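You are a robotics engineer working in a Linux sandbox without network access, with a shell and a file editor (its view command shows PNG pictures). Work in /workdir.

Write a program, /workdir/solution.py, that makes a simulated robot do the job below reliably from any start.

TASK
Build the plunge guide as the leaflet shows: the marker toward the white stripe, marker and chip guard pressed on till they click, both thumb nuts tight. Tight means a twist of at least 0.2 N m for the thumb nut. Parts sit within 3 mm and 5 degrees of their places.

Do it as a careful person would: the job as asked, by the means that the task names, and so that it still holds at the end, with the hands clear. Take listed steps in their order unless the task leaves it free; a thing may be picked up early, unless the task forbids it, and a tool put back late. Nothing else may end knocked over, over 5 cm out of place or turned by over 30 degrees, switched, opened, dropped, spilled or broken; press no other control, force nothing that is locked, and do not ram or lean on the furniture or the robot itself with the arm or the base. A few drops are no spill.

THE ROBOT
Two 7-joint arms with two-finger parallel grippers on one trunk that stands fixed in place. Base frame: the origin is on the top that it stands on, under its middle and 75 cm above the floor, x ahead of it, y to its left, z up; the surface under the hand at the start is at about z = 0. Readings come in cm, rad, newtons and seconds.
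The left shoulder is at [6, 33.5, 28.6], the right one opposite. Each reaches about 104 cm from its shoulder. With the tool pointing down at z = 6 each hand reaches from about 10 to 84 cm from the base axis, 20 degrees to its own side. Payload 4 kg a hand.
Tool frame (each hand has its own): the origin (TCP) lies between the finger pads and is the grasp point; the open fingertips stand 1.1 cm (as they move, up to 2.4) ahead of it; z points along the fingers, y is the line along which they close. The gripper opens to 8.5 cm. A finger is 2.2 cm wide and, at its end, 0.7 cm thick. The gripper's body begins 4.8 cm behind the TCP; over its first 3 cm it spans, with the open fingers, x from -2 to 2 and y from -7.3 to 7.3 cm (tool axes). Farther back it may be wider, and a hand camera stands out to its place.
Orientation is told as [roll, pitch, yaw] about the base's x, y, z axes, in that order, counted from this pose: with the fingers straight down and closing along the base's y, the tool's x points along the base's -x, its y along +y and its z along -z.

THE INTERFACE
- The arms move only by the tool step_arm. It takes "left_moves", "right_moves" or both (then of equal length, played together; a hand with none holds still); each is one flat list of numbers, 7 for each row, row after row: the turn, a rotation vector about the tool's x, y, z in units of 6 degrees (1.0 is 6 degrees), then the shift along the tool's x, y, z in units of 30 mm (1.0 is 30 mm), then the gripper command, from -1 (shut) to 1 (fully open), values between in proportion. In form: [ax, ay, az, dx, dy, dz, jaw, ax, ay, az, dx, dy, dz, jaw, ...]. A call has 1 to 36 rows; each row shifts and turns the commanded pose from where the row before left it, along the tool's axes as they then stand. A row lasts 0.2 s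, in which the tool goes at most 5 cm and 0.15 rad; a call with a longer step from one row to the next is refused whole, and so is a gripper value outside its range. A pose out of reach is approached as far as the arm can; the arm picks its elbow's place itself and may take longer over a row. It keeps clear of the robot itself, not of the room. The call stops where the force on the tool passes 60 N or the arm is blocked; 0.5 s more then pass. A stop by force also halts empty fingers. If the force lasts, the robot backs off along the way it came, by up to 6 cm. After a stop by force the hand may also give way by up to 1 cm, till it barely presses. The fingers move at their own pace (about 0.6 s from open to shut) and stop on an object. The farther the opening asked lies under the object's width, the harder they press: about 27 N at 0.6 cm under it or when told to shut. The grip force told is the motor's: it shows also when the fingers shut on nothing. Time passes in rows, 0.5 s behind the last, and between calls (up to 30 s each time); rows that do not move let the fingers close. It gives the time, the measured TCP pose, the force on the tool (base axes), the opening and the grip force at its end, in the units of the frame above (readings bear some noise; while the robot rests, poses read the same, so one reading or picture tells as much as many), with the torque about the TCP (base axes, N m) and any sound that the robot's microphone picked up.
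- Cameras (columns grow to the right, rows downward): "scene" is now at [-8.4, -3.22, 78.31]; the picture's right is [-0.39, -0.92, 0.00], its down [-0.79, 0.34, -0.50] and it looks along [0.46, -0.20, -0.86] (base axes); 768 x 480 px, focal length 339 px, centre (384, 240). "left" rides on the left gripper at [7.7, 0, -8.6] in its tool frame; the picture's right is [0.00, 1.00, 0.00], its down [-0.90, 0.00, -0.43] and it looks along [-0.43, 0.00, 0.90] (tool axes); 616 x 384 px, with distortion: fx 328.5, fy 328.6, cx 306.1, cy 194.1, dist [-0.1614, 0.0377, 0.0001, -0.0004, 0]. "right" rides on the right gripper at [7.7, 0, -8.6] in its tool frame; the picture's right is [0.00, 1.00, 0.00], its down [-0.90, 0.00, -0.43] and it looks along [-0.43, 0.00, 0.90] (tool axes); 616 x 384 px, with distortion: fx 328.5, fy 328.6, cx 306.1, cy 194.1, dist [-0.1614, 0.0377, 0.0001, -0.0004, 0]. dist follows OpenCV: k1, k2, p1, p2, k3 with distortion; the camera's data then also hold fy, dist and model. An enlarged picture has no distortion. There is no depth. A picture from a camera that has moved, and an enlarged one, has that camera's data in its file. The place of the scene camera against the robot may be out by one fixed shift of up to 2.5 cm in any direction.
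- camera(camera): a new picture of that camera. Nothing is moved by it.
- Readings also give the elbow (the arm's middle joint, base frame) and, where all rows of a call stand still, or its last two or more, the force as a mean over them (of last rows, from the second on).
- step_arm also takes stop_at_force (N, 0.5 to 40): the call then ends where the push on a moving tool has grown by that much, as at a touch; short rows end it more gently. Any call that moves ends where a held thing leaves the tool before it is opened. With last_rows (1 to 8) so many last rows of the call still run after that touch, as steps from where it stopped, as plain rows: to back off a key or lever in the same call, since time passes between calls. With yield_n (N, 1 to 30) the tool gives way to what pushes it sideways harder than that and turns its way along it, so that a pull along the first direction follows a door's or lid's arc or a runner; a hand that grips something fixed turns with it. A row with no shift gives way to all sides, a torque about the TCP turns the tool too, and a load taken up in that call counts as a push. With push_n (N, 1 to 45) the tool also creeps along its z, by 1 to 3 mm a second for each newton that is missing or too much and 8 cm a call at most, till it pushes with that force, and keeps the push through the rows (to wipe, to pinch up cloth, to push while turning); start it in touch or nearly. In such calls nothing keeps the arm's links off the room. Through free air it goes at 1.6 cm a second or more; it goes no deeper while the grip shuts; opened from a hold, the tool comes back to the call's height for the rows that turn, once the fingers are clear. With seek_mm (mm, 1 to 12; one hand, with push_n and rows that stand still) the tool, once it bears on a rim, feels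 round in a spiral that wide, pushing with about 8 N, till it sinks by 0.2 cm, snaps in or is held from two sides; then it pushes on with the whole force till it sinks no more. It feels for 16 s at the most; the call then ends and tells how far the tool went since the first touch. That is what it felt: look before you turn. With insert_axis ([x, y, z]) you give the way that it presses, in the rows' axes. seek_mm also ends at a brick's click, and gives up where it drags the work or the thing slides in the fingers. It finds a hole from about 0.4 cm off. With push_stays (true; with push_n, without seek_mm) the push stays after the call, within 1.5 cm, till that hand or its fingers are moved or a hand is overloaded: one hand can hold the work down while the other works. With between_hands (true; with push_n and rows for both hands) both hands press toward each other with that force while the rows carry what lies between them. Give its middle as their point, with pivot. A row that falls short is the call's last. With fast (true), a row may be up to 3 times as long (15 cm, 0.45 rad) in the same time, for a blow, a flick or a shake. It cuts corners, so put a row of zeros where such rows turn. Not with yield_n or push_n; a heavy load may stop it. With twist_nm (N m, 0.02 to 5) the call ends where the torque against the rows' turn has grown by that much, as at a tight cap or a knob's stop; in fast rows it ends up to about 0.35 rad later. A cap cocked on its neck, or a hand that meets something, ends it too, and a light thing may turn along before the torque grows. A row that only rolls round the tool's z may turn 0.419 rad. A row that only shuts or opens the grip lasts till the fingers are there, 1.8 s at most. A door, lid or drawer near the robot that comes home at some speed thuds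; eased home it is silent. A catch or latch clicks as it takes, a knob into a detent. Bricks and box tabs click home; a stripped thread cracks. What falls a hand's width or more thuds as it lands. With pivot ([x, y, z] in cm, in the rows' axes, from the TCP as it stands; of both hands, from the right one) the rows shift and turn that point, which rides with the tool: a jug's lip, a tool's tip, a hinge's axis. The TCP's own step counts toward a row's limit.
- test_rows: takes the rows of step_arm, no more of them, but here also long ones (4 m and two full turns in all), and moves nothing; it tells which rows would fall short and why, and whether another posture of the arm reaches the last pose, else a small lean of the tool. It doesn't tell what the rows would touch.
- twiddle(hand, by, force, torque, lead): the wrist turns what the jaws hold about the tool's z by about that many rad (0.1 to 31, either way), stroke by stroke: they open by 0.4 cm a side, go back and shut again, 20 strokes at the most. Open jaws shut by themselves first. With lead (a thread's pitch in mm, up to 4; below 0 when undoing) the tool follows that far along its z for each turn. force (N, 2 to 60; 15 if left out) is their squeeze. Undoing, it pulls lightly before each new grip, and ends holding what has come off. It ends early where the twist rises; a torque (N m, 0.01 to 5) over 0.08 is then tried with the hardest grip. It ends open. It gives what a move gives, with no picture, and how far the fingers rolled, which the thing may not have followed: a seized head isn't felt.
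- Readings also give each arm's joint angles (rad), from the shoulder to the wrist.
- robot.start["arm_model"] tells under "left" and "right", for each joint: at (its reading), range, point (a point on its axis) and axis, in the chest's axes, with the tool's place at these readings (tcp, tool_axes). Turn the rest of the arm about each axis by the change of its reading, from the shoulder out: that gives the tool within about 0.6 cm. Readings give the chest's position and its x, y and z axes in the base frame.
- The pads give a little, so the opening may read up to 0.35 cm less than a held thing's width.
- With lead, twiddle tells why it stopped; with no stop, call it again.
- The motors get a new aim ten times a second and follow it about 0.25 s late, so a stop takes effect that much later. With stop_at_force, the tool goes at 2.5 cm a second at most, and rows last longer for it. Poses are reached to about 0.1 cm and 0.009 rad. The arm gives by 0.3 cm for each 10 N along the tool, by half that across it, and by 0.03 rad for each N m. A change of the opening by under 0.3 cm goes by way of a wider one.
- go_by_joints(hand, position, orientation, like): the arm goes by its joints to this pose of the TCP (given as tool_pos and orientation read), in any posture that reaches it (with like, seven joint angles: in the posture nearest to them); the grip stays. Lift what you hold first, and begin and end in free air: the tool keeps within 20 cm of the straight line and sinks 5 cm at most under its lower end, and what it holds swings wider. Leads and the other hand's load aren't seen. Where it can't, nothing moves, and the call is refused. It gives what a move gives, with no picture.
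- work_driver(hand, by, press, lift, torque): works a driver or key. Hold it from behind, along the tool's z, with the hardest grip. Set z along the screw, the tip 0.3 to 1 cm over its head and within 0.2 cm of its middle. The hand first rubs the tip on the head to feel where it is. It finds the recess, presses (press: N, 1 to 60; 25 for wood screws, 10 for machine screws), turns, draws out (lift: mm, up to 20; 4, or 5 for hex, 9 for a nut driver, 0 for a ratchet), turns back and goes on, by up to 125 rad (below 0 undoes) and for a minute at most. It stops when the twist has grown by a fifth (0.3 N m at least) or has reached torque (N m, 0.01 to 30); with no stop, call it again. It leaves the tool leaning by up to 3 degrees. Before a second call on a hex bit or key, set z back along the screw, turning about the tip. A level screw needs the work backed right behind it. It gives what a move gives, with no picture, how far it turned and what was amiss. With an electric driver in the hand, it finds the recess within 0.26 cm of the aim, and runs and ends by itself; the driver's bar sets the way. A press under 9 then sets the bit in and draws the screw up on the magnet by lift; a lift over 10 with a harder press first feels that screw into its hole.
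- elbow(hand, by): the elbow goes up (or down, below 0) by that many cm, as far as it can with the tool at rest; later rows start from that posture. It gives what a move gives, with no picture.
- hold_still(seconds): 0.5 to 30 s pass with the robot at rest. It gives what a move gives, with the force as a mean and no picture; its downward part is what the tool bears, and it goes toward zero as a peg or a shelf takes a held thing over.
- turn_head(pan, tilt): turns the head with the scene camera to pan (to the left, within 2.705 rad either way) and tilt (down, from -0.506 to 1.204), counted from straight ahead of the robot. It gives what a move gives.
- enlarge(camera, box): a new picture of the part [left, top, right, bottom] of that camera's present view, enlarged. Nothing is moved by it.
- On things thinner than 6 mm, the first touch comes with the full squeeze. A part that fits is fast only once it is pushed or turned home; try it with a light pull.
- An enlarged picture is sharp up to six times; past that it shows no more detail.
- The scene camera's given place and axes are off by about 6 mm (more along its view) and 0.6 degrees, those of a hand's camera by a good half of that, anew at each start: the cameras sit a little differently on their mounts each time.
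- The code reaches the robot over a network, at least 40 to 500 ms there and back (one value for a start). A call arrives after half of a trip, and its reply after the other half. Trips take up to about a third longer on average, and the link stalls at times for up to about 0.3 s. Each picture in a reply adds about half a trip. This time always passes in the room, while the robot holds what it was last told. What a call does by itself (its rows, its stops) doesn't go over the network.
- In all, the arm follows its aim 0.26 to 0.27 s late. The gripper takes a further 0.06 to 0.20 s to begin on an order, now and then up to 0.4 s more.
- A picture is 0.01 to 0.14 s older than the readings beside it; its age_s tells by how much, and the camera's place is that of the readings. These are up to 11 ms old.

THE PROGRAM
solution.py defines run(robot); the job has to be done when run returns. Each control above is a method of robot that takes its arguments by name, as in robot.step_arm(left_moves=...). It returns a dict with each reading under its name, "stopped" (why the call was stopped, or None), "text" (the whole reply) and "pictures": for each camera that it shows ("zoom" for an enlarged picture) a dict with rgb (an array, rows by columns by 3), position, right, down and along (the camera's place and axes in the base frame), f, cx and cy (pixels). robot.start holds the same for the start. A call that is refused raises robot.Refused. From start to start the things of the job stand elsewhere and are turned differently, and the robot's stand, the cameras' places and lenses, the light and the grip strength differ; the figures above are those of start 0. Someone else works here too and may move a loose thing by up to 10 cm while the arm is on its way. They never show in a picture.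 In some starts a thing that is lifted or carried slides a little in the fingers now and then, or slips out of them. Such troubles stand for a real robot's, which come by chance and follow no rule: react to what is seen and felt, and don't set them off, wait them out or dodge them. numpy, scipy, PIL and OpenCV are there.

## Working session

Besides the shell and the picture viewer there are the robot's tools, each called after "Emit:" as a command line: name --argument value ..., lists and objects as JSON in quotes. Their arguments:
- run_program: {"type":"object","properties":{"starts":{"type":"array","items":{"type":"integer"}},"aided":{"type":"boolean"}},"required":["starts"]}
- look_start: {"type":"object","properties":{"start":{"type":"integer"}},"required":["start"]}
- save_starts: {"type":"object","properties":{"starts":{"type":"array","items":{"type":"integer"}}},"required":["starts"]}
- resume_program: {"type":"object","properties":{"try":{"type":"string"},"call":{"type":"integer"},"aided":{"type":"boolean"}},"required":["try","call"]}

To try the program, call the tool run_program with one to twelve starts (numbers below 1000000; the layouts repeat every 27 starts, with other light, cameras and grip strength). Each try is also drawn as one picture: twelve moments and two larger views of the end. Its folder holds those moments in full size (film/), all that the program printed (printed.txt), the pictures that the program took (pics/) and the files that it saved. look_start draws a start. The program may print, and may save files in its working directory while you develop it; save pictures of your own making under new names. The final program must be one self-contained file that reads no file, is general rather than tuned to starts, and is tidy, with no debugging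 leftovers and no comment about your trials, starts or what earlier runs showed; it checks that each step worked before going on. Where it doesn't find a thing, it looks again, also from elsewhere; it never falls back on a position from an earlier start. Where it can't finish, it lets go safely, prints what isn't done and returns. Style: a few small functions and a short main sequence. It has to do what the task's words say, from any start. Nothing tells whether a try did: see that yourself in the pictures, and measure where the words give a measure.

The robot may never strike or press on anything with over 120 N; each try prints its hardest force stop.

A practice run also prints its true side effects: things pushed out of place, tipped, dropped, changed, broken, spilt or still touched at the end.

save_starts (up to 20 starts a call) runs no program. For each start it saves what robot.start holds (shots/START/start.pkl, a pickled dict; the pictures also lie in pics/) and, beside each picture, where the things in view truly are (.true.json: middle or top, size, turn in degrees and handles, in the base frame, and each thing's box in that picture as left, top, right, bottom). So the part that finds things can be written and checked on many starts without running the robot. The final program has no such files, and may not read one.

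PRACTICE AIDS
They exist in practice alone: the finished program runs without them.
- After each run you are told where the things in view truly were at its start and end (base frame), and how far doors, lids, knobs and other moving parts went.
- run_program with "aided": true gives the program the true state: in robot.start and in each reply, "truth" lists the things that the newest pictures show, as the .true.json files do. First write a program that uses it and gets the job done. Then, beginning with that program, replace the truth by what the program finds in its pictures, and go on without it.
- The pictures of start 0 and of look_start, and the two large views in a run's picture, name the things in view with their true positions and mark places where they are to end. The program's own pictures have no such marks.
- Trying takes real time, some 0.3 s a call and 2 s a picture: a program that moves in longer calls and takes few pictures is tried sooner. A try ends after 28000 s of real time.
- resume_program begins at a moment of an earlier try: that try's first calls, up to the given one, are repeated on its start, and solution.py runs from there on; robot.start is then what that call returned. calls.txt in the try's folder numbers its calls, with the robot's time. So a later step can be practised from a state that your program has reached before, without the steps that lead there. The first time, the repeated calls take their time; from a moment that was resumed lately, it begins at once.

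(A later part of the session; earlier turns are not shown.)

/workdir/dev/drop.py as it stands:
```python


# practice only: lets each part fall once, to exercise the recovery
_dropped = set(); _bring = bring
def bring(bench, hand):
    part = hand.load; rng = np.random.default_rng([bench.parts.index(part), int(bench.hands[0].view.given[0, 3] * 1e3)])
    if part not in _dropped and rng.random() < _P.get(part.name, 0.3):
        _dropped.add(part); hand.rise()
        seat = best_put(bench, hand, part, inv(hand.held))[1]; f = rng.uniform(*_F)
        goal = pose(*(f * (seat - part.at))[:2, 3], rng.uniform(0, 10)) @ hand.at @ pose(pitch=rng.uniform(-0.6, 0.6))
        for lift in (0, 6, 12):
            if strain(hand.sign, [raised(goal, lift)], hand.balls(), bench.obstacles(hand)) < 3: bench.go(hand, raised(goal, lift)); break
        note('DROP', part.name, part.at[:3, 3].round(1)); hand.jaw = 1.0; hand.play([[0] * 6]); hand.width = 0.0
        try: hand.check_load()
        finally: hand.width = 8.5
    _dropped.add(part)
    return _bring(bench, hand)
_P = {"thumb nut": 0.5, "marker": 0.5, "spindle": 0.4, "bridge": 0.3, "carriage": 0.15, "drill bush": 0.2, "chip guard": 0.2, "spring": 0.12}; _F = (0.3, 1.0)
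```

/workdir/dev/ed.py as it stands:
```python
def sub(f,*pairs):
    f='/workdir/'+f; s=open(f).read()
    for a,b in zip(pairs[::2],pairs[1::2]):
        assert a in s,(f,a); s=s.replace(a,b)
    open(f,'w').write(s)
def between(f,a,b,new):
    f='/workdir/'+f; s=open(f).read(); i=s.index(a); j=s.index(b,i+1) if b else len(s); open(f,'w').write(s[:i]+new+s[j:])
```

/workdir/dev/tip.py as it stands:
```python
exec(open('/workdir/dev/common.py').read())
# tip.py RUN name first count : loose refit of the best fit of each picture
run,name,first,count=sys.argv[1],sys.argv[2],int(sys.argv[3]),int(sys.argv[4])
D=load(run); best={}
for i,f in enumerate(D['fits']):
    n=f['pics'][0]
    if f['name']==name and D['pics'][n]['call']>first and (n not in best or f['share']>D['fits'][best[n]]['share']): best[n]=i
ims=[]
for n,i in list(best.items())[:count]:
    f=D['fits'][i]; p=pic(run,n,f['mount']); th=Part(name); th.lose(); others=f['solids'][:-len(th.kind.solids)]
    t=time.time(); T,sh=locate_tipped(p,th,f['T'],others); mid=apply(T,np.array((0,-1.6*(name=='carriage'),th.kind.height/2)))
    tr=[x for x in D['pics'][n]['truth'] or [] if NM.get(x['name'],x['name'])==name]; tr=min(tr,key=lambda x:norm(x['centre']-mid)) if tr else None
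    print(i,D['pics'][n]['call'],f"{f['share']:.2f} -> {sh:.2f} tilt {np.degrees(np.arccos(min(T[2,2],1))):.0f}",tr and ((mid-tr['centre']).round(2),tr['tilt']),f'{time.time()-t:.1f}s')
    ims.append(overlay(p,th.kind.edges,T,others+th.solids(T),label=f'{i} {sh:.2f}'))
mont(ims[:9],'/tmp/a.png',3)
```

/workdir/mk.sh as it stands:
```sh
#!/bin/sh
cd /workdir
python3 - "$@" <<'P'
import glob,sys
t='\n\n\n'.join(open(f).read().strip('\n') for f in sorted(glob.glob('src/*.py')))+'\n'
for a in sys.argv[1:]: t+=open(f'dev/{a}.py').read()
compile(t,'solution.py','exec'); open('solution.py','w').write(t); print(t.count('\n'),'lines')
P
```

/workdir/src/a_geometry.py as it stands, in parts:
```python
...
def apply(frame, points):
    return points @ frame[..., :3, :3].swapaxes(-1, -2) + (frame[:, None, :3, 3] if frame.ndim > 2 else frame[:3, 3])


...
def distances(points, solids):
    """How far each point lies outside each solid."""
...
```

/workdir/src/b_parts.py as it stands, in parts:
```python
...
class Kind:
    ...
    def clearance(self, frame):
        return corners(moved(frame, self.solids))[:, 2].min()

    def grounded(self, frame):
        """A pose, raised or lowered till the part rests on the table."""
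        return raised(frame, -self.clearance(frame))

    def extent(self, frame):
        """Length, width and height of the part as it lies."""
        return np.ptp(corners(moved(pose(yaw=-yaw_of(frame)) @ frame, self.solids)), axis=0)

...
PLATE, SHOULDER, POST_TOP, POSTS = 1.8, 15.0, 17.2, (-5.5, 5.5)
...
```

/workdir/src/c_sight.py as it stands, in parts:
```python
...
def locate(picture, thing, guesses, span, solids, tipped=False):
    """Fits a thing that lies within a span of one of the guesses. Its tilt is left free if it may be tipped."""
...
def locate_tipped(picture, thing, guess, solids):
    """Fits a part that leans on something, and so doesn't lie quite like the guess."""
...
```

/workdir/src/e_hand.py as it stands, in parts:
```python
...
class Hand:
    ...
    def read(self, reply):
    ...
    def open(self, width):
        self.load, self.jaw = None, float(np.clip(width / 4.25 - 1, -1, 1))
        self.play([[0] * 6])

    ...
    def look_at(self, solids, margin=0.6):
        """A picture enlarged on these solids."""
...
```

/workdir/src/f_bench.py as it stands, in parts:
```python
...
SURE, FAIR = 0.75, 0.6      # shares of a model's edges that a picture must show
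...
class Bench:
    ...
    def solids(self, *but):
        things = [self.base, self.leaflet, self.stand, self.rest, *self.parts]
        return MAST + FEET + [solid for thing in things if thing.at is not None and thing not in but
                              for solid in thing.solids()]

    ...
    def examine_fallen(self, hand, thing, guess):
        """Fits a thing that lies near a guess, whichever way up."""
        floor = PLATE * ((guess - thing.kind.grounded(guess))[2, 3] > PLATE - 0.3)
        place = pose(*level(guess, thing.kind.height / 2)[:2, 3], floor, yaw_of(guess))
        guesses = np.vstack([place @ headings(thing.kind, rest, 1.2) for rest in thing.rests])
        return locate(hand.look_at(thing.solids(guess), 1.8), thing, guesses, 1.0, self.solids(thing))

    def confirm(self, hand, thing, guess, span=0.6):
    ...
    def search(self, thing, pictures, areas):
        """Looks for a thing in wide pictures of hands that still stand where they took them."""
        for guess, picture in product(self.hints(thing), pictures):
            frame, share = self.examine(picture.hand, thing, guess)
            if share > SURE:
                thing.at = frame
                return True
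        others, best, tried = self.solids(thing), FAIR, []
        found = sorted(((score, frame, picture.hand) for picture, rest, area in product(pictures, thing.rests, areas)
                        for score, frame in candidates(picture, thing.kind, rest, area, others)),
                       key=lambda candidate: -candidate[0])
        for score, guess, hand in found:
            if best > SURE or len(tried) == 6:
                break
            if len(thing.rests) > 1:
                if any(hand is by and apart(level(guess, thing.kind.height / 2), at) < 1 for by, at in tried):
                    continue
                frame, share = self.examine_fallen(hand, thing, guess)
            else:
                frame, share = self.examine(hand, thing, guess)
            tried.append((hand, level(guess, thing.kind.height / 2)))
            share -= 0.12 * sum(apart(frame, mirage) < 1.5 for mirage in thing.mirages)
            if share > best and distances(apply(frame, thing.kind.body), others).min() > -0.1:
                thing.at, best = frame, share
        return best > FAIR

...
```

```bash
cd /workdir; for s in 31 32 33 34 35 36; do echo "== $s"; grep -E "DROP|can't be" runs/022_start$s/log.txt | cut -c1-90; done; python3 dev/tip.py 022_start27 'drill bush' 70 14
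```

```text
== 31
[95 164s] DROP drill bush [23.4 16.4 15.9]
[333 590s] DROP marker [16.6 11.3 17.5]
== 32
[226 378s] DROP marker [26.4  0.5 17.6]
[371 610s] DROP thumb nut [30.9  3.9  8. ]
== 33
[148 248s] DROP spring [23.5 31.2 16.4]
[366 583s] DROP bridge [27.4  4.5 11.9]
[1265 3210s] RELEASE the bridge can't be fitted
== 34
[140 234s] DROP spring [23.1 -7.3 14.9]
[375 646s] DROP spindle [32.  -8.6 11. ]
[1286 3819s] RELEASE the spindle can't be fitted
== 35
[267 424s] DROP spindle [25.9 15.9 13.7]
[405 770s] DROP bridge [27.3 -8.4 12. ]
[677 1534s] DROP thumb nut [27.6 -4.1 17.6]
[1943 3083s] RELEASE the thumb nut can't be fitted
== 36
[168 301s] DROP spring [25.6 26.9 17.4]
[299 548s] DROP marker [22.7 -2.6 11.2]
[355 651s] DROP bearing [18.5 19.1 15. ]
[500 1191s] RELEASE the bearing can't be fitted
39 78 0.36 -> 0.74 tilt 21 (array([-0.61, -0.58, -0.78]), 51) 2.9s
40 79 0.38 -> 0.54 tilt 14 (array([-0.33,  0.93, -0.8 ]), 51) 3.6s
41 80 0.33 -> 0.44 tilt 84 (array([-1.44, -8.22,  0.38]), 51) 4.1s
45 81 0.34 -> 0.36 tilt 83 (array([-3.16, -5.36,  0.4 ]), 51) 4.1s
50 82 0.34 -> 0.27 tilt 96 (array([-2.16, -7.01,  0.41]), 51) 4.2s
54 83 0.59 -> 0.62 tilt 72 (array([0.49, 0.28, 0.29]), 51) 4.2s
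57 84 0.33 -> 0.39 tilt 60 (array([-2.13,  0.22,  0.45]), 51) 3.8s
62 85 0.43 -> 0.46 tilt 89 (array([ 7.02, 15.18, -1.41]), 51) 3.6s
73 98 0.41 -> 0.54 tilt 30 (array([-0.48,  0.54, -0.72]), 51) 3.1s
74 99 0.44 -> 0.89 tilt 25 (array([ 0.03, -0.38, -0.74]), 51) 3.3s
77 100 0.45 -> 0.49 tilt 94 (array([-5.99,  1.56,  0.36]), 51) 3.7s
80 101 0.41 -> 0.29 tilt 95 (array([-3.91, -2.  ,  0.35]), 51) 3.1s
85 102 0.44 -> 0.32 tilt 94 (array([-4.64, -0.77,  0.41]), 51) 3.4s
88 103 0.42 -> 0.59 tilt 85 (array([-0.04, -8.5 ,  0.38]), 51) 4.2s
```

```bash
cd /workdir; python3 dev/tip.py 022_start33 bridge 366 9; cp /tmp/a.png /tmp/b.png; python3 dev/tip.py 022_start34 spindle 375 12
```

```text
124 375 0.26 -> 0.44 tilt 15 (array([ 0.26, 11.67, 15.6 ]), 32) 5.2s
125 376 0.20 -> 0.32 tilt 14 (array([ 0.07, 14.64, 14.52]), 32) 4.9s
126 377 0.59 -> 0.66 tilt 39 (array([ 0.45, -0.35,  2.1 ]), 32) 5.0s
131 378 0.58 -> 0.68 tilt 39 (array([ 0.45, -0.36,  2.11]), 32) 5.2s
135 379 0.59 -> 0.79 tilt 22 (array([0.08, 0.37, 0.5 ]), 32) 5.1s
138 380 0.57 -> 0.77 tilt 21 (array([0.09, 0.38, 0.5 ]), 32) 5.0s
142 381 0.23 -> 0.29 tilt 21 (array([ 3.66, 16.32,  3.64]), 32) 5.1s
147 382 0.28 -> 0.68 tilt 37 (array([ 0.15, -0.19,  1.02]), 32) 5.2s
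151 388 0.28 -> 0.29 tilt 12 (array([-1.35, 13.67, 14.48]), 32) 5.6s
139 385 0.11 -> 0.25 tilt 11 (array([ 5.9 , 25.29, -1.06]), 14) 4.9s
140 386 0.00 -> 0.25 tilt 41 (array([ 5.96, 27.5 , -2.1 ]), 14) 2.5s
141 387 0.36 -> 0.44 tilt 16 (array([-3.7 , -4.57,  0.76]), 14) 4.2s
142 388 0.31 -> 0.52 tilt 25 (array([-4.62, -3.04,  0.36]), 14) 4.1s
145 389 0.39 -> 0.59 tilt 77 (array([-3.69,  0.13, -5.  ]), 14) 4.0s
147 390 0.41 -> 0.63 tilt 11 (array([-0.05,  0.02,  0.77]), 14) 4.3s
153 391 0.34 -> 0.28 tilt 88 (array([ 4.06, -2.2 , -7.66]), 14) 4.3s
158 392 0.28 -> 0.29 tilt 86 (array([-37.28,  25.12,  -7.85]), 14) 4.7s
159 393 0.27 -> 0.29 tilt 86 (array([-39.63,  27.73,  -7.81]), 14) 4.3s
163 394 0.44 -> 0.47 tilt 109 (array([-5.01, -0.81, -5.34]), 14) 3.2s
169 401 0.00 -> 0.00 tilt 47 (array([ 6.05, 28.59, -2.99]), 14) 2.1s
170 402 0.23 -> 0.20 tilt 4 (array([ 5.74, 26.86, -1.02]), 14) 4.5s
```

```bash
cd /workdir; cat > /tmp/e2.py <<'P'
exec(open('/workdir/dev/ed.py').read())
sub('src/f_bench.py','''        """Fits a thing that lies near a guess, whichever way up."""
        floor = PLATE * ((guess - thing.kind.grounded(guess))[2, 3] > PLATE - 0.3)
''','''        """Fits a thing that lies near a guess, whichever way up. A long one may well lean on something."""
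        floor = PLATE * (thing.kind.clearance(guess) > PLATE - 0.3)
''','''        return locate(hand.look_at(thing.solids(guess), 1.8), thing, guesses, 1.0, self.solids(thing))
''','''        picture = hand.look_at(thing.solids(guess), 1.8)
        frame, share = locate(picture, thing, guesses, 1.0, self.solids(thing))
        if 0.3 < share < SURE and thing.kind.extent(frame).max() > 10:
            tipped, better = locate_tipped(picture, thing, frame, self.solids(thing))
            if better > share + 0.1:
                return tipped, min(better, SURE)
        return frame, share
''','''            if share > best and distances(apply(frame, thing.kind.body), others).min() > -0.1:
''','''            if share > best and np.mean(distances(apply(frame, thing.kind.body), others).min(0) < -0.1) < 0.1:
''')
sub('dev/drop.py','_F = (0.3, 1.0)','_F = (0.0, 0.6)','"thumb nut": 0.5, "marker": 0.5, "spindle": 0.4, "bridge": 0.3, "carriage": 0.15, "drill bush": 0.2, "chip guard": 0.2, "spring": 0.12','"thumb nut": 0.15, "marker": 0.15, "spindle": 0.4, "bridge": 0.5, "carriage": 0.5, "drill bush": 0.2, "chip guard": 0.2, "spring": 0.1','rng.uniform(*_F)','rng.uniform(*_F) ** 2 / 0.6')
P
python3 /tmp/e2.py; ./mk.sh; cat dev/plans.py | head -30; time python3 dev/plans.py 0 5 11 21 2>&1 | tail -20
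```

```text
1413 lines
exec(open('/workdir/dev/common.py').read())
import json
class R_:
    def __init__(s,n): s.start=pickle.load(open(f'/workdir/shots/{n}/start.pkl','rb'))
def layout(n):
    d={}
    for c in('scene','left','right'):
        for t in json.load(open(f'/workdir/shots/{n}/pics/000_{c}.true.json'))['things']: d[(t['name'],tuple(np.round(t['centre'])))]=t
    for r in glob.glob('/workdir/runs/*/log.pkl'):
        k=os.path.basename(os.path.dirname(r))
        if k[:3]=='008' and int(k.split('start')[1])%27==n:
            for l in load(k):
                for t in l['truth'] or []: d[(t['name'],tuple(np.round(t['centre'])))]=t
    return [tpose(t) for t in d.values()]
def bench_of(n):
    b=Bench(R_(n)); L=layout(n)
    for th in [b.base,b.leaflet,b.stand,*b.parts]:
        for i,(nm,T) in enumerate(L):
            if nm==th.name and (nm!='base' or 1): th.at=T; L.pop(i); break
    b.middle=b.base.at[:2,3]
    if cramped(b,b.base.at): w=plan(b,b.base); print('base',w.hand.side,w.cost,w.hold[:3,3],np.degrees(np.arccos(-w.hold[2,2])),w.spot[:2,3],np.degrees(yaw_of(w.spot))); b.base.at=w.spot
    return b
if __name__=='__main__':
  for n in map(int,sys.argv[1:]):
    b=bench_of(n); out=[]
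    for p in b.parts:
        if p.at is None: out.append(p.name[:4]+':?')
        else:
            try:
                w=plan(b,p); o=f"{p.name[:4]}:{w.hand.side[0]}{np.degrees(np.arccos(-w.hold[2,2])):.0f}"
0 [27.4 -0.9] dril:r0(2.4) chip:r0(1.2) spri:l0(1.3) spri:r0(1.3) carr:l0(0.0) mark:l20(4.0) bear:r0(2.7) spin:l0(0.0) brid:l0(0.4) thum:l0(2.0) thum:l0(2.0)
5 [26.5 18.1] dril:r10@-0>42,-14>r0(2.4) chip:l10@-0>44,-14>r0(1.3) spri:r0(1.3) spri:r10(2.6) carr:r0(0.1) mark:r0(0.7) bear:l10(6.6) spin:l0(0.3) brid:l0(0.4) thum:r0(2.0) thum:r0(2.0)
base left 5.581692639609411 [-5.5  0.  13.2] 0.0 [30.   4.4] -90.00000000000001
11 [30.   4.4] dril:l0(2.4) chip:r0(1.4) spri:l40@1>18,-10>l0(1.3) spri:l0(1.3) carr:r40@3>16,-8>l0(0.0) mark:r0(1.4) bear:l0(3.6) spin:r0(0.0) brid:r40@-1>16,-2>l20(6.0) thum:l0@-0>16,0>r0(2.0) thum:l0@-0>16,0>r0(2.1)
21 [24.2 10.6] dril:r0(2.5) chip:r0(1.2) spri:r0(1.3) spri:l0(1.6) carr:r10@-6>16,43>r20(5.1) mark:r0(1.4) bear:r10(5.7) spin:l0(0.0) brid:l0(0.1) thum:l0(2.2) thum:l0(2.0)
real	0m21.027s
user	0m19.912s
sys	0m1.459s
```

```bash
cd /workdir; ./mk.sh wrap quick drop
```

```text
1512 lines
```

Emit:
run_program --starts '[37,38,39,40,41,42,43,44]' --aided true

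```text
start 37: the program ran to its end; ended at 1041 s after 1007 calls; force stops 0; side effects: none; picture: runs/023_start37/film.png
truly, at the start (base frame, cm): plunge guide base middle [24.5, 7.8, 8.6], turned -91.0 degrees; drill bush middle [14.1, 13.3, 1.4], turned -112.0 degrees; green spring middle [30.6, 23.7, 2.8], turned -58.0 degrees; green spring middle [14.2, 21.4, 2.8], turned 17.0 degrees; guide carriage middle [12.4, -6.6, 1.5], turned -88.0 degrees; flanged bearing middle [17.2, 38.0, 1.2], turned -67.0 degrees; drill spindle middle [29.4, 41.3, 7.8], turned -83.0 degrees; guide bridge middle [36.0, -21.8, 1.6], turned -11.0 degrees; chip guard middle [23.7, 24.0, 1.7], turned -84.0 degrees; tracking marker middle [27.0, -27.9, 1.7], turned -59.0 degrees; thumb nut middle [29.1, -6.4, 0.9], turned -111.0 degrees; thumb nut middle [40.2, -9.5, 0.9], turned -63.0 degrees; leaflet middle [51.8, 16.6, 13.3], turned -93.0 degrees; bridge rest middle [36.0, -21.8, 0.5], turned -13.0 degrees; spindle stand middle [29.4, 41.2, 3.0], turned -83.0 degrees
truly, at the end (base frame, cm): plunge guide base middle [24.5, 7.8, 8.6], turned -91.0 degrees; drill bush middle [24.5, 7.9, 1.8], turned -143.0 degrees; green spring middle [24.6, 13.3, 4.6], turned -41.0 degrees; green spring middle [24.3, 2.4, 4.6], turned 72.0 degrees; guide carriage middle [14.9, 1.1, 2.4], turned -68.0 degrees; flanged bearing middle [17.2, 38.0, 1.2], turned -67.0 degrees; drill spindle middle [29.4, 41.3, 7.8], turned -83.0 degrees; guide bridge middle [36.0, -21.8, 1.6], turned -11.0 degrees; chip guard middle [24.5, 7.8, 3.5], turned -82.0 degrees; tracking marker middle [27.0, -27.9, 1.7], turned -59.0 degrees; thumb nut middle [29.1, -6.4, 0.9], turned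 -111.0 degrees; thumb nut middle [40.2, -9.5, 0.9], turned -63.0 degrees
trouble: the carriage slipped out
trouble: the carriage wasn't found
trouble: the carriage wasn't found
trouble: the carriage wasn't found
trouble: the carriage wasn't found
trouble: the carriage wasn't found
trouble: the carriage wasn't found
trouble: the carriage wasn't found
trouble: the carriage wasn't found
trouble: the carriage wasn't found
trouble: the carriage wasn't found
trouble: the carriage wasn't found
trouble: the carriage wasn't found
trouble: the carriage wasn't found
the carriage can't be fitted; not done: carriage, marker, bearing, spindle, bridge, thumb nut, thumb nut

start 38: the program ran to its end; ended at 1135 s after 875 calls; force stops 0; side effects: none; picture: runs/023_start38/film.png
truly, at the start (base frame, cm): plunge guide base middle [7.4, -17.6, 8.6], turned -94.0 degrees; drill bush middle [-3.8, -15.3, 1.4], turned -118.0 degrees; green spring middle [9.9, -0.6, 2.8], turned -115.0 degrees; green spring middle [19.5, 1.6, 2.8], turned -60.0 degrees; guide carriage middle [-5.3, -35.5, 1.5], turned -85.0 degrees; flanged bearing middle [-5.2, 9.2, 1.2], turned -65.0 degrees; drill spindle middle [13.2, 17.9, 7.8], turned -105.0 degrees; guide bridge middle [5.4, -50.9, 1.6], turned 0.0 degrees; chip guard middle [10.6, 7.6, 1.7], turned -55.0 degrees; tracking marker middle [0.7, -58.9, 1.7], turned -101.0 degrees; thumb nut middle [17.3, -19.6, 0.9], turned -106.0 degrees; thumb nut middle [22.5, -27.4, 0.9], turned -79.0 degrees; leaflet middle [37.9, -29.9, 13.3], turned -87.0 degrees; spindle stand middle [13.2, 17.7, 3.0], turned -105.0 degrees
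truly, at the end (base frame, cm): plunge guide base middle [30.0, 5.0, 8.6], turned -92.0 degrees; drill bush middle [30.0, 5.1, 1.8], turned -134.0 degrees; green spring middle [29.7, -0.4, 4.6], turned -62.0 degrees; green spring middle [30.2, 10.5, 4.6], turned -78.0 degrees; guide carriage middle [-5.6, -33.9, 1.5], turned -81.0 degrees; flanged bearing middle [-5.2, 9.2, 1.2], turned -65.0 degrees; drill spindle middle [13.2, 17.9, 7.8], turned -105.0 degrees; guide bridge middle [5.4, -50.9, 1.6], turned 0.0 degrees; chip guard middle [30.0, 5.0, 3.5], turned -91.0 degrees; tracking marker middle [0.7, -58.9, 1.7], turned -101.0 degrees; thumb nut middle [17.3, -19.6, 0.9], turned -106.0 degrees; thumb nut middle [22.5, -27.4, 0.9], turned -79.0 degrees
trouble: the drill bush slipped out
trouble: the fingers don't get down to the chip guard
trouble: the left arm has no free way
trouble: the carriage isn't where it was
trouble: the carriage wasn't found
trouble: the carriage wasn't found
trouble: the carriage wasn't found
trouble: the carriage wasn't found
trouble: the carriage wasn't found
trouble: the carriage wasn't found
trouble: the carriage wasn't found
trouble: the carriage wasn't found
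trouble: the carriage wasn't found
trouble: the carriage wasn't found
trouble: the carriage wasn't found
trouble: the carriage wasn't found
the carriage can't be fitted; not done: carriage, marker, bearing, spindle, bridge, thumb nut, thumb nut

start 39: the program ran to its end; ended at 1400 s after 728 calls; force stops 0; side effects: none; picture: runs/023_start39/film.png
truly, at the start (base frame, cm): plunge guide base middle [25.1, 3.2, 8.6], turned -100.0 degrees; drill bush middle [14.8, 14.1, 1.4], turned -100.0 degrees; green spring middle [30.9, 18.1, 2.8], turned -88.0 degrees; green spring middle [26.8, 15.9, 2.8], turned 5.0 degrees; guide carriage middle [10.5, -13.9, 1.5], turned -67.0 degrees; flanged bearing middle [22.9, 33.3, 1.2], turned -129.0 degrees; drill spindle middle [36.3, 33.1, 7.8], turned -75.0 degrees; guide bridge middle [24.5, -29.1, 1.6], turned -26.0 degrees; chip guard middle [22.9, 25.0, 1.7], turned -99.0 degrees; tracking marker middle [19.5, -39.8, 1.7], turned -82.0 degrees; thumb nut middle [31.8, -10.5, 0.9], turned -59.0 degrees; thumb nut middle [32.2, -18.7, 0.9], turned -81.0 degrees; leaflet middle [53.0, -4.6, 13.3], turned -73.0 degrees; spindle stand middle [36.3, 33.0, 3.0], turned -75.0 degrees; bridge rest middle [24.5, -29.1, 0.5], turned -28.0 degrees
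truly, at the end (base frame, cm): plunge guide base middle [25.1, 3.2, 8.6], turned -100.0 degrees; drill bush middle [25.1, 3.2, 1.8], turned -140.0 degrees; green spring middle [24.2, -2.2, 4.6], turned -41.0 degrees; green spring middle [26.1, 8.6, 4.6], turned -8.0 degrees; guide carriage middle [23.5, 3.5, 8.8], turned -100.0 degrees; flanged bearing middle [25.1, 3.2, 10.3], turned 153.0 degrees; drill spindle middle [25.1, 3.2, 9.7], turned 81.0 degrees; guide bridge middle [25.1, 3.2, 15.6], turned 80.0 degrees; chip guard middle [25.1, 3.2, 3.5], turned -139.0 degrees; tracking marker middle [21.2, 3.9, 10.2], turned 127.0 degrees; thumb nut middle [24.1, -2.2, 17.7], turned -60.0 degrees; thumb nut middle [26.0, 8.6, 17.7], turned -76.0 degrees
trouble: the spring slipped out
trouble: the spring slipped out
trouble: the marker slipped out
trouble: the bearing slipped out
trouble: the left arm has no free way
trouble: the spindle slipped out
trouble: the spindle isn't seen in its place
trouble: the bridge slipped out

start 40: the program ran to its end; ended at 769 s after 370 calls; force stops 0; side effects: none; picture: runs/023_start40/film.png
truly, at the start (base frame, cm): plunge guide base middle [24.2, 10.8, 8.6], turned -87.0 degrees; drill bush middle [14.2, 16.5, 1.4], turned -75.0 degrees; green spring middle [25.7, 23.2, 2.8], turned -76.0 degrees; green spring middle [14.4, 29.2, 2.8], turned -54.0 degrees; guide carriage middle [13.0, -7.8, 1.5], turned -95.0 degrees; drill spindle middle [28.4, 36.6, 7.8], turned -89.0 degrees; guide bridge middle [17.2, -20.1, 1.6], turned 11.0 degrees; chip guard middle [29.6, 29.3, 1.7], turned -86.0 degrees; tracking marker middle [25.1, -27.8, 1.7], turned -121.0 degrees; thumb nut middle [24.2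, -2.0, 0.9], turned -72.0 degrees; thumb nut middle [28.1, -16.8, 0.9], turned -121.0 degrees; leaflet middle [49.3, 11.1, 13.3], turned -74.0 degrees; spindle stand middle [28.4, 36.4, 3.0], turned -89.0 degrees; bridge rest middle [17.2, -20.1, 0.5], turned 9.0 degrees
truly, at the end (base frame, cm): plunge guide base middle [24.2, 10.9, 8.6], turned -87.0 degrees; drill bush middle [24.2, 10.9, 1.8], turned -87.0 degrees; green spring middle [24.5, 5.3, 4.6], turned -60.0 degrees; green spring middle [23.9, 16.4, 4.6], turned -57.0 degrees; guide carriage middle [22.6, 10.8, 8.8], turned -87.0 degrees; flanged bearing middle [24.3, 10.9, 10.3], turned -132.0 degrees; drill spindle middle [24.3, 10.9, 9.7], turned -159.0 degrees; guide bridge middle [24.2, 10.9, 15.6], turned -87.0 degrees; chip guard middle [24.2, 10.9, 3.5], turned 22.0 degrees; tracking marker middle [20.2, 10.6, 10.2], turned -43.0 degrees; thumb nut middle [23.9, 16.3, 17.7], turned -61.0 degrees; thumb nut middle [24.5, 5.4, 17.7], turned -109.0 degrees
trouble: the carriage slipped out

start 41: the program ran to its end; ended at 3265 s after 1160 calls; force stops 0; side effects: none; picture: runs/023_start41/film.png
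truly, at the start (base frame, cm): plunge guide base middle [20.8, 4.8, 8.6], turned -78.0 degrees; drill bush middle [4.4, 12.7, 1.4], turned -74.0 degrees; green spring middle [30.9, 18.1, 2.8], turned -64.0 degrees; green spring middle [25.9, 20.7, 2.8], turned 7.0 degrees; guide carriage middle [8.7, -14.2, 1.5], turned -89.0 degrees; flanged bearing middle [4.6, 24.1, 1.2], turned -67.0 degrees; drill spindle middle [28.4, 36.8, 7.8], turned -87.0 degrees; guide bridge middle [20.2, -29.7, 1.6], turned -19.0 degrees; chip guard middle [14.2, 26.5, 1.7], turned -73.0 degrees; tracking marker middle [23.3, -39.6, 1.7], turned -67.0 degrees; thumb nut middle [31.5, -12.3, 0.9], turned -82.0 degrees; thumb nut middle [24.9, -15.6, 0.9], turned -73.0 degrees; leaflet middle [48.1, -9.3, 13.3], turned -101.0 degrees; spindle stand middle [28.4, 36.7, 3.0], turned -87.0 degrees; bridge rest middle [20.2, -29.7, 0.5], turned -21.0 degrees
truly, at the end (base frame, cm): plunge guide base middle [20.8, 4.8, 8.6], turned -78.0 degrees; drill bush middle [20.8, 4.7, 1.8], turned -107.0 degrees; green spring middle [21.9, -0.6, 4.6], turned -49.0 degrees; green spring middle [19.7, 10.1, 4.6], turned -2.0 degrees; guide carriage middle [19.3, 4.4, 8.8], turned -78.0 degrees; flanged bearing middle [20.8, 4.7, 10.3], turned -26.0 degrees; drill spindle middle [20.8, 4.8, 9.7], turned -153.0 degrees; guide bridge middle [19.7, -22.1, 1.7], turned -32.0 degrees; chip guard middle [20.8, 4.8, 3.5], turned 14.0 degrees; tracking marker middle [16.9, 3.9, 10.2], turned 20.0 degrees; thumb nut middle [31.5, -12.3, 0.9], turned -82.0 degrees; thumb nut middle [24.9, -15.6, 0.9], turned -73.0 degrees
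trouble: the bridge slipped out
trouble: the bridge wasn't found
trouble: the bridge isn't where it was
trouble: the bridge wasn't found
trouble: the bridge wasn't found
trouble: the bridge wasn't found
trouble: the bridge wasn't found
trouble: the bridge wasn't found
trouble: the bridge wasn't found
trouble: the bridge wasn't found
trouble: the bridge wasn't found
trouble: the bridge wasn't found
trouble: the bridge wasn't found
trouble: the bridge wasn't found
the bridge can't be fitted; not done: bridge, thumb nut, thumb nut

start 42: the program ran to its end; ended at 1044 s after 947 calls; force stops 0; side effects: none; picture: runs/023_start42/film.png
truly, at the start (base frame, cm): plunge guide base middle [25.3, 10.6, 8.6], turned -89.0 degrees; drill bush middle [7.7, 13.9, 1.4], turned -65.0 degrees; green spring middle [27.0, 23.5, 2.8], turned -112.0 degrees; green spring middle [20.0, 23.4, 2.8], turned -9.0 degrees; guide carriage middle [12.8, -4.4, 1.5], turned -96.0 degrees; flanged bearing middle [16.8, 37.0, 1.2], turned -78.0 degrees; drill spindle middle [38.7, 38.8, 7.8], turned -54.0 degrees; guide bridge middle [24.4, -23.3, 1.6], turned -31.0 degrees; chip guard middle [24.4, 33.7, 1.7], turned -92.0 degrees; tracking marker middle [28.2, -33.1, 1.7], turned -106.0 degrees; thumb nut middle [21.8, -0.9, 0.9], turned -93.0 degrees; thumb nut middle [25.8, -11.2, 0.9], turned -66.0 degrees; leaflet middle [49.6, 9.4, 13.3], turned -73.0 degrees; spindle stand middle [38.8, 38.7, 3.0], turned -54.0 degrees; bridge rest middle [24.4, -23.3, 0.5], turned -33.0 degrees
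truly, at the end (base frame, cm): plunge guide base middle [25.3, 10.6, 8.6], turned -89.0 degrees; drill bush middle [25.3, 10.6, 1.8], turned -110.0 degrees; green spring middle [25.3, 16.1, 4.6], turned -100.0 degrees; green spring middle [25.5, 5.1, 4.6], turned -21.0 degrees; guide carriage middle [18.2, -1.3, 2.5], turned -98.0 degrees; flanged bearing middle [16.8, 37.0, 1.2], turned -78.0 degrees; drill spindle middle [38.7, 38.8, 7.8], turned -54.0 degrees; guide bridge middle [24.4, -23.3, 1.6], turned -31.0 degrees; chip guard middle [25.3, 10.6, 3.5], turned -122.0 degrees; tracking marker middle [28.2, -33.1, 1.7], turned -106.0 degrees; thumb nut middle [22.2, -2.2, 1.1], turned -116.0 degrees; thumb nut middle [25.8, -11.2, 0.9], turned -66.0 degrees
trouble: the carriage slipped out
trouble: the carriage wasn't found
trouble: the carriage wasn't found
trouble: the carriage wasn't found
trouble: the carriage wasn't found
trouble: the carriage wasn't found
trouble: the carriage wasn't found
trouble: the carriage wasn't found
trouble: the carriage wasn't found
trouble: the carriage wasn't found
trouble: the carriage wasn't found
trouble: the carriage wasn't found
trouble: the carriage wasn't found
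trouble: the carriage wasn't found
the carriage can't be fitted; not done: carriage, marker, bearing, spindle, bridge, thumb nut, thumb nut

start 43: the program ran to its end; ended at 1282 s after 538 calls; force stops 0; side effects: none; picture: runs/023_start43/film.png
truly, at the start (base frame, cm): plunge guide base middle [21.9, 8.7, 8.6], turned -66.0 degrees; drill bush middle [16.7, 24.6, 1.4], turned -74.0 degrees; green spring middle [22.0, 22.5, 2.8], turned -93.0 degrees; green spring middle [29.6, 28.8, 2.8], turned -3.0 degrees; guide carriage middle [21.3, -10.7, 1.5], turned -85.0 degrees; drill spindle middle [27.2, 39.3, 7.8], turned -76.0 degrees; guide bridge middle [24.6, -24.5, 1.6], turned -1.0 degrees; chip guard middle [7.9, 21.9, 1.7], turned -101.0 degrees; tracking marker middle [13.1, -20.0, 1.7], turned -52.0 degrees; thumb nut middle [32.6, -4.7, 0.9], turned -87.0 degrees; thumb nut middle [37.9, -10.8, 0.9], turned -64.0 degrees; leaflet middle [48.2, 21.4, 13.3], turned -72.0 degrees; spindle stand middle [27.3, 39.2, 3.0], turned -76.0 degrees
truly, at the end (base frame, cm): plunge guide base middle [21.9, 8.7, 8.6], turned -66.0 degrees; drill bush middle [21.9, 8.6, 1.8], turned -20.0 degrees; green spring middle [19.6, 13.6, 4.6], turned -92.0 degrees; green spring middle [24.2, 3.6, 4.6], turned 1.0 degrees; guide carriage middle [20.5, 8.0, 8.8], turned -66.0 degrees; flanged bearing middle [22.0, 8.6, 10.3], turned -108.0 degrees; drill spindle middle [21.9, 8.6, 9.7], turned 86.0 degrees; guide bridge middle [21.9, 8.6, 15.6], turned -66.0 degrees; chip guard middle [21.9, 8.7, 3.5], turned 45.0 degrees; tracking marker middle [18.3, 7.0, 10.2], turned -162.0 degrees; thumb nut middle [24.2, 3.6, 17.7], turned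 -51.0 degrees; thumb nut middle [19.6, 13.7, 17.7], turned 77.0 degrees
trouble: the chip guard slipped out
trouble: the fingers don't get down to the carriage
trouble: the spindle slipped out
trouble: the spindle isn't where it was
trouble: the bridge slipped out
trouble: the thumb nut slipped out

start 44: the program ran to its end; ended at 1548 s after 806 calls; force stops 0; side effects: none; picture: runs/023_start44/film.png
truly, at the start (base frame, cm): plunge guide base middle [26.7, 18.1, 8.6], turned -90.0 degrees; drill bush middle [14.3, 24.3, 1.4], turned -123.0 degrees; green spring middle [26.8, 31.4, 2.8], turned -98.0 degrees; green spring middle [20.0, 32.0, 2.8], turned -5.0 degrees; guide carriage middle [11.8, 2.7, 1.5], turned -97.0 degrees; flanged bearing middle [22.9, 50.9, 1.2], turned -69.0 degrees; drill spindle middle [35.1, 39.4, 7.8], turned -110.0 degrees; guide bridge middle [29.4, -12.9, 1.6], turned 1.0 degrees; chip guard middle [21.0, 43.6, 1.7], turned -71.0 degrees; tracking marker middle [26.3, -20.0, 1.7], turned -92.0 degrees; thumb nut middle [34.5, 1.1, 0.9], turned -101.0 degrees; thumb nut middle [40.0, -2.4, 0.9], turned -64.0 degrees; leaflet middle [54.5, 15.5, 13.3], turned -91.0 degrees; spindle stand middle [35.1, 39.3, 3.0], turned -110.0 degrees; bridge rest middle [29.4, -12.9, 0.5], turned -1.0 degrees
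truly, at the end (base frame, cm): plunge guide base middle [26.7, 18.1, 8.6], turned -90.0 degrees; drill bush middle [26.7, 18.1, 1.8], turned -104.0 degrees; green spring middle [26.7, 12.6, 4.6], turned -108.0 degrees; green spring middle [26.7, 23.7, 4.6], turned 158.0 degrees; guide carriage middle [25.2, 18.1, 8.8], turned -90.0 degrees; flanged bearing middle [26.8, 18.1, 10.3], turned -170.0 degrees; drill spindle middle [26.7, 18.1, 9.7], turned 164.0 degrees; guide bridge middle [26.8, 18.1, 15.6], turned 90.0 degrees; chip guard middle [26.7, 18.1, 3.5], turned 52.0 degrees; tracking marker middle [22.8, 18.1, 10.2], turned -16.0 degrees; thumb nut middle [26.7, 23.6, 17.7], turned 174.0 degrees; thumb nut middle [26.8, 12.6, 17.7], turned 23.0 degrees
trouble: the drill bush slipped out
trouble: the drill bush slipped out
trouble: the spring slipped out
trouble: the spring slipped out
trouble: the carriage slipped out
trouble: the fingers missed the carriage
trouble: the spindle slipped out
trouble: the spindle isn't where it was
trouble: the bridge slipped out
trouble: the thumb nut slipped out
```

```bash
cd /workdir; python3 dev/story.py 023 37 38 41 42 | cut -c1-150 | awk '/==/{n=0} {n++; if(n<22) print}'
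```

```text
== 023_start37
   95 press right done 8 z 5.14
   164 DROP carriage [20.1 1.7 17.9]
   165 RELEASE the carriage slipped out
      found #89 carriage 0.49 [15.56 1.87 0. ] p0 true-off [-0.83 0.18 -0.9 ] tilt 14 yaw -0.5
   226 RELEASE the carriage wasn't found
      found #133 carriage 0.51 [15.55 1.89 0. ] p0 true-off [-0.84 0.21 -0.9 ] tilt 14 yaw -0.7
   290 RELEASE the carriage wasn't found
      found #171 carriage 0.53 [15.61 1.86 0. ] p0 true-off [-0.78 0.18 -0.9 ] tilt 14 yaw -0.7
   348 RELEASE the carriage wasn't found
      found #210 carriage 0.51 [15.57 1.88 0. ] p0 true-off [-0.82 0.19 -0.9 ] tilt 14 yaw -0.5
   407 RELEASE the carriage wasn't found
      found #253 carriage 0.49 [15.58 1.83 0. ] p0 true-off [-0.81 0.15 -0.9 ] tilt 14 yaw -0.7
   470 RELEASE the carriage wasn't found
      found #293 carriage 0.52 [15.57 1.89 0. ] p0 true-off [-0.83 0.21 -0.9 ] tilt 14 yaw -0.8
   530 RELEASE the carriage wasn't found
      found #332 carriage 0.50 [15.54 1.87 0. ] p0 true-off [-0.85 0.19 -0.9 ] tilt 14 yaw -0.8
   589 RELEASE the carriage wasn't found
      found #371 carriage 0.51 [15.56 1.86 0. ] p0 true-off [-0.83 0.18 -0.9 ] tilt 14 yaw -0.7
   648 RELEASE the carriage wasn't found
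      found #411 carriage 0.53 [15.56 1.88 0. ] p0 true-off [-0.83 0.2 -0.9 ] tilt 14 yaw -0.8
== 023_start38
   102 RELEASE None
   109 plan drill bush done left 0 cost 2.4 via None
   123 DROP drill bush [16.3 -2.5 9.9]
   124 RELEASE the drill bush slipped out
      found #73 drill bush 1.00 [16.69 -0.55 0. ] p0 true-off [-0.01 0.05 0. ] tilt 0
   137 plan drill bush done right 0 cost 2.4 via None
   171 RELEASE the fingers don't get down to the chip guard
      found #92 chip guard 0.88 [15.38 5.44 0. ] p0 true-off [0.08 0.24 0. ] tilt 0
   183 plan chip guard done left 0 cost 1.7 via None
   277 RELEASE the left arm has no free way
   293 plan carriage done left 20 cost 13.6 via [16. -3.178 0. ]
   300 RELEASE the carriage isn't where it was
      found #129 carriage 0.37 [30.15 5.26 7.3 ] p0 true-off [34.15 39.21 7.3 ] tilt 0 yaw -10.8
   347 RELEASE the carriage wasn't found
      found #146 carriage 0.40 [30.12 5.26 7.3 ] p0 true-off [34.12 39.21 7.3 ] tilt 0 yaw -10.8
   391 RELEASE the carriage wasn't found
      found #162 carriage 0.41 [30.13 5.25 7.3 ] p0 true-off [34.13 39.2 7.3 ] tilt 0 yaw -10.8
   435 RELEASE the carriage wasn't found
      found #177 carriage 0.40 [30.13 5.24 7.3 ] p0 true-off [34.13 39.19 7.3 ] tilt 0 yaw -10.9
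   479 RELEASE the carriage wasn't found
== 023_start41
   284 DROP bridge [ 20.5 -19.5 15.3]
   285 RELEASE the bridge slipped out
      found #110 bridge 0.57 [ 20.01 -21.44 0.83] p8 true-off [ 0.33 0.74 -0.28] tilt 90 yaw -178.4
   351 RELEASE the bridge wasn't found
      found #370 bridge 0.62 [ 19.93 -21.68 0.54] p7 true-off [ 0.21 0.48 -0.56] tilt 90 yaw 4.3
   391 plan bridge done left 0 cost 4.0 via None
   396 RELEASE the bridge isn't where it was
      found #411 bridge 0.58 [ 19.78 -21.91 0.35] p7 true-off [ 0.11 0.26 -0.75] tilt 90 yaw 1.1
   462 RELEASE the bridge wasn't found
      found #553 bridge 0.57 [ 19.85 -21.87 0.4 ] p8 true-off [ 0.16 0.31 -0.7 ] tilt 90 yaw -177.6
   526 RELEASE the bridge wasn't found
      found #805 bridge 0.64 [ 20.05 -21.33 0.96] p4 true-off [ 0.38 0.8 -0.15] tilt 90 yaw -0.4
   590 RELEASE the bridge wasn't found
      found #884 bridge 0.63 [ 19.85 -21.9 0.4 ] p8 true-off [ 0.16 0.28 -0.7 ] tilt 90 yaw -177.4
   653 RELEASE the bridge wasn't found
      found #1042 bridge 0.59 [ 19.85 -21.9 0.39] p7 true-off [ 0.16 0.27 -0.72] tilt 90 yaw 1.8
   716 RELEASE the bridge wasn't found
      found #1251 bridge 0.62 [ 19.94 -21.68 0.55] p7 true-off [ 0.2 0.48 -0.56] tilt 90 yaw 5.5
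   780 RELEASE the bridge wasn't found
      found #1335 bridge 0.59 [ 19.84 -21.85 0.38] p8 true-off [ 0.16 0.32 -0.73] tilt 90 yaw 1.9
== 023_start42
   150 DROP carriage [21.6 0.6 12.1]
   151 RELEASE the carriage slipped out
      found #60 carriage 0.31 [20.14 3.99 1.8 ] p0 true-off [0.35 5.44 0.8 ] tilt 17 yaw 2.5
   213 RELEASE the carriage wasn't found
      found #128 carriage 0.35 [18.67 -1.45 0. ] p0 true-off [-1.13 -0.05 -1. ] tilt 17 yaw 4.6
   270 RELEASE the carriage wasn't found
      found #142 carriage 0.30 [25.43 11.3 7.3 ] p0 true-off [ 5.63 12.55 6.3 ] tilt 17 yaw 9.7
   324 RELEASE the carriage wasn't found
      found #185 carriage 0.32 [25.33 10.67 7.3 ] p0 true-off [ 5.53 11.83 6.3 ] tilt 17 yaw 12.9
   379 RELEASE the carriage wasn't found
      found #205 carriage 0.32 [25.69 10.17 7.3 ] p0 true-off [ 5.9 11.35 6.3 ] tilt 17 yaw 12.5
   434 RELEASE the carriage wasn't found
      found #241 carriage 0.33 [20.14 3.97 1.8 ] p0 true-off [0.35 5.42 0.8 ] tilt 17 yaw 2.5
   492 RELEASE the carriage wasn't found
      found #278 carriage 0.31 [25.69 10.17 7.3 ] p0 true-off [ 5.9 11.34 6.3 ] tilt 17 yaw 12.5
   548 RELEASE the carriage wasn't found
      found #313 carriage 0.33 [25.7 10.17 7.3 ] p0 true-off [ 5.91 11.35 6.3 ] tilt 17 yaw 12.5
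   605 RELEASE the carriage wasn't found
      found #372 carriage 0.35 [24.6 9.97 7.3 ] p0 true-off [ 4.8 11.26 6.3 ] tilt 17 yaw 8.3
   662 RELEASE the carriage wasn't found
```

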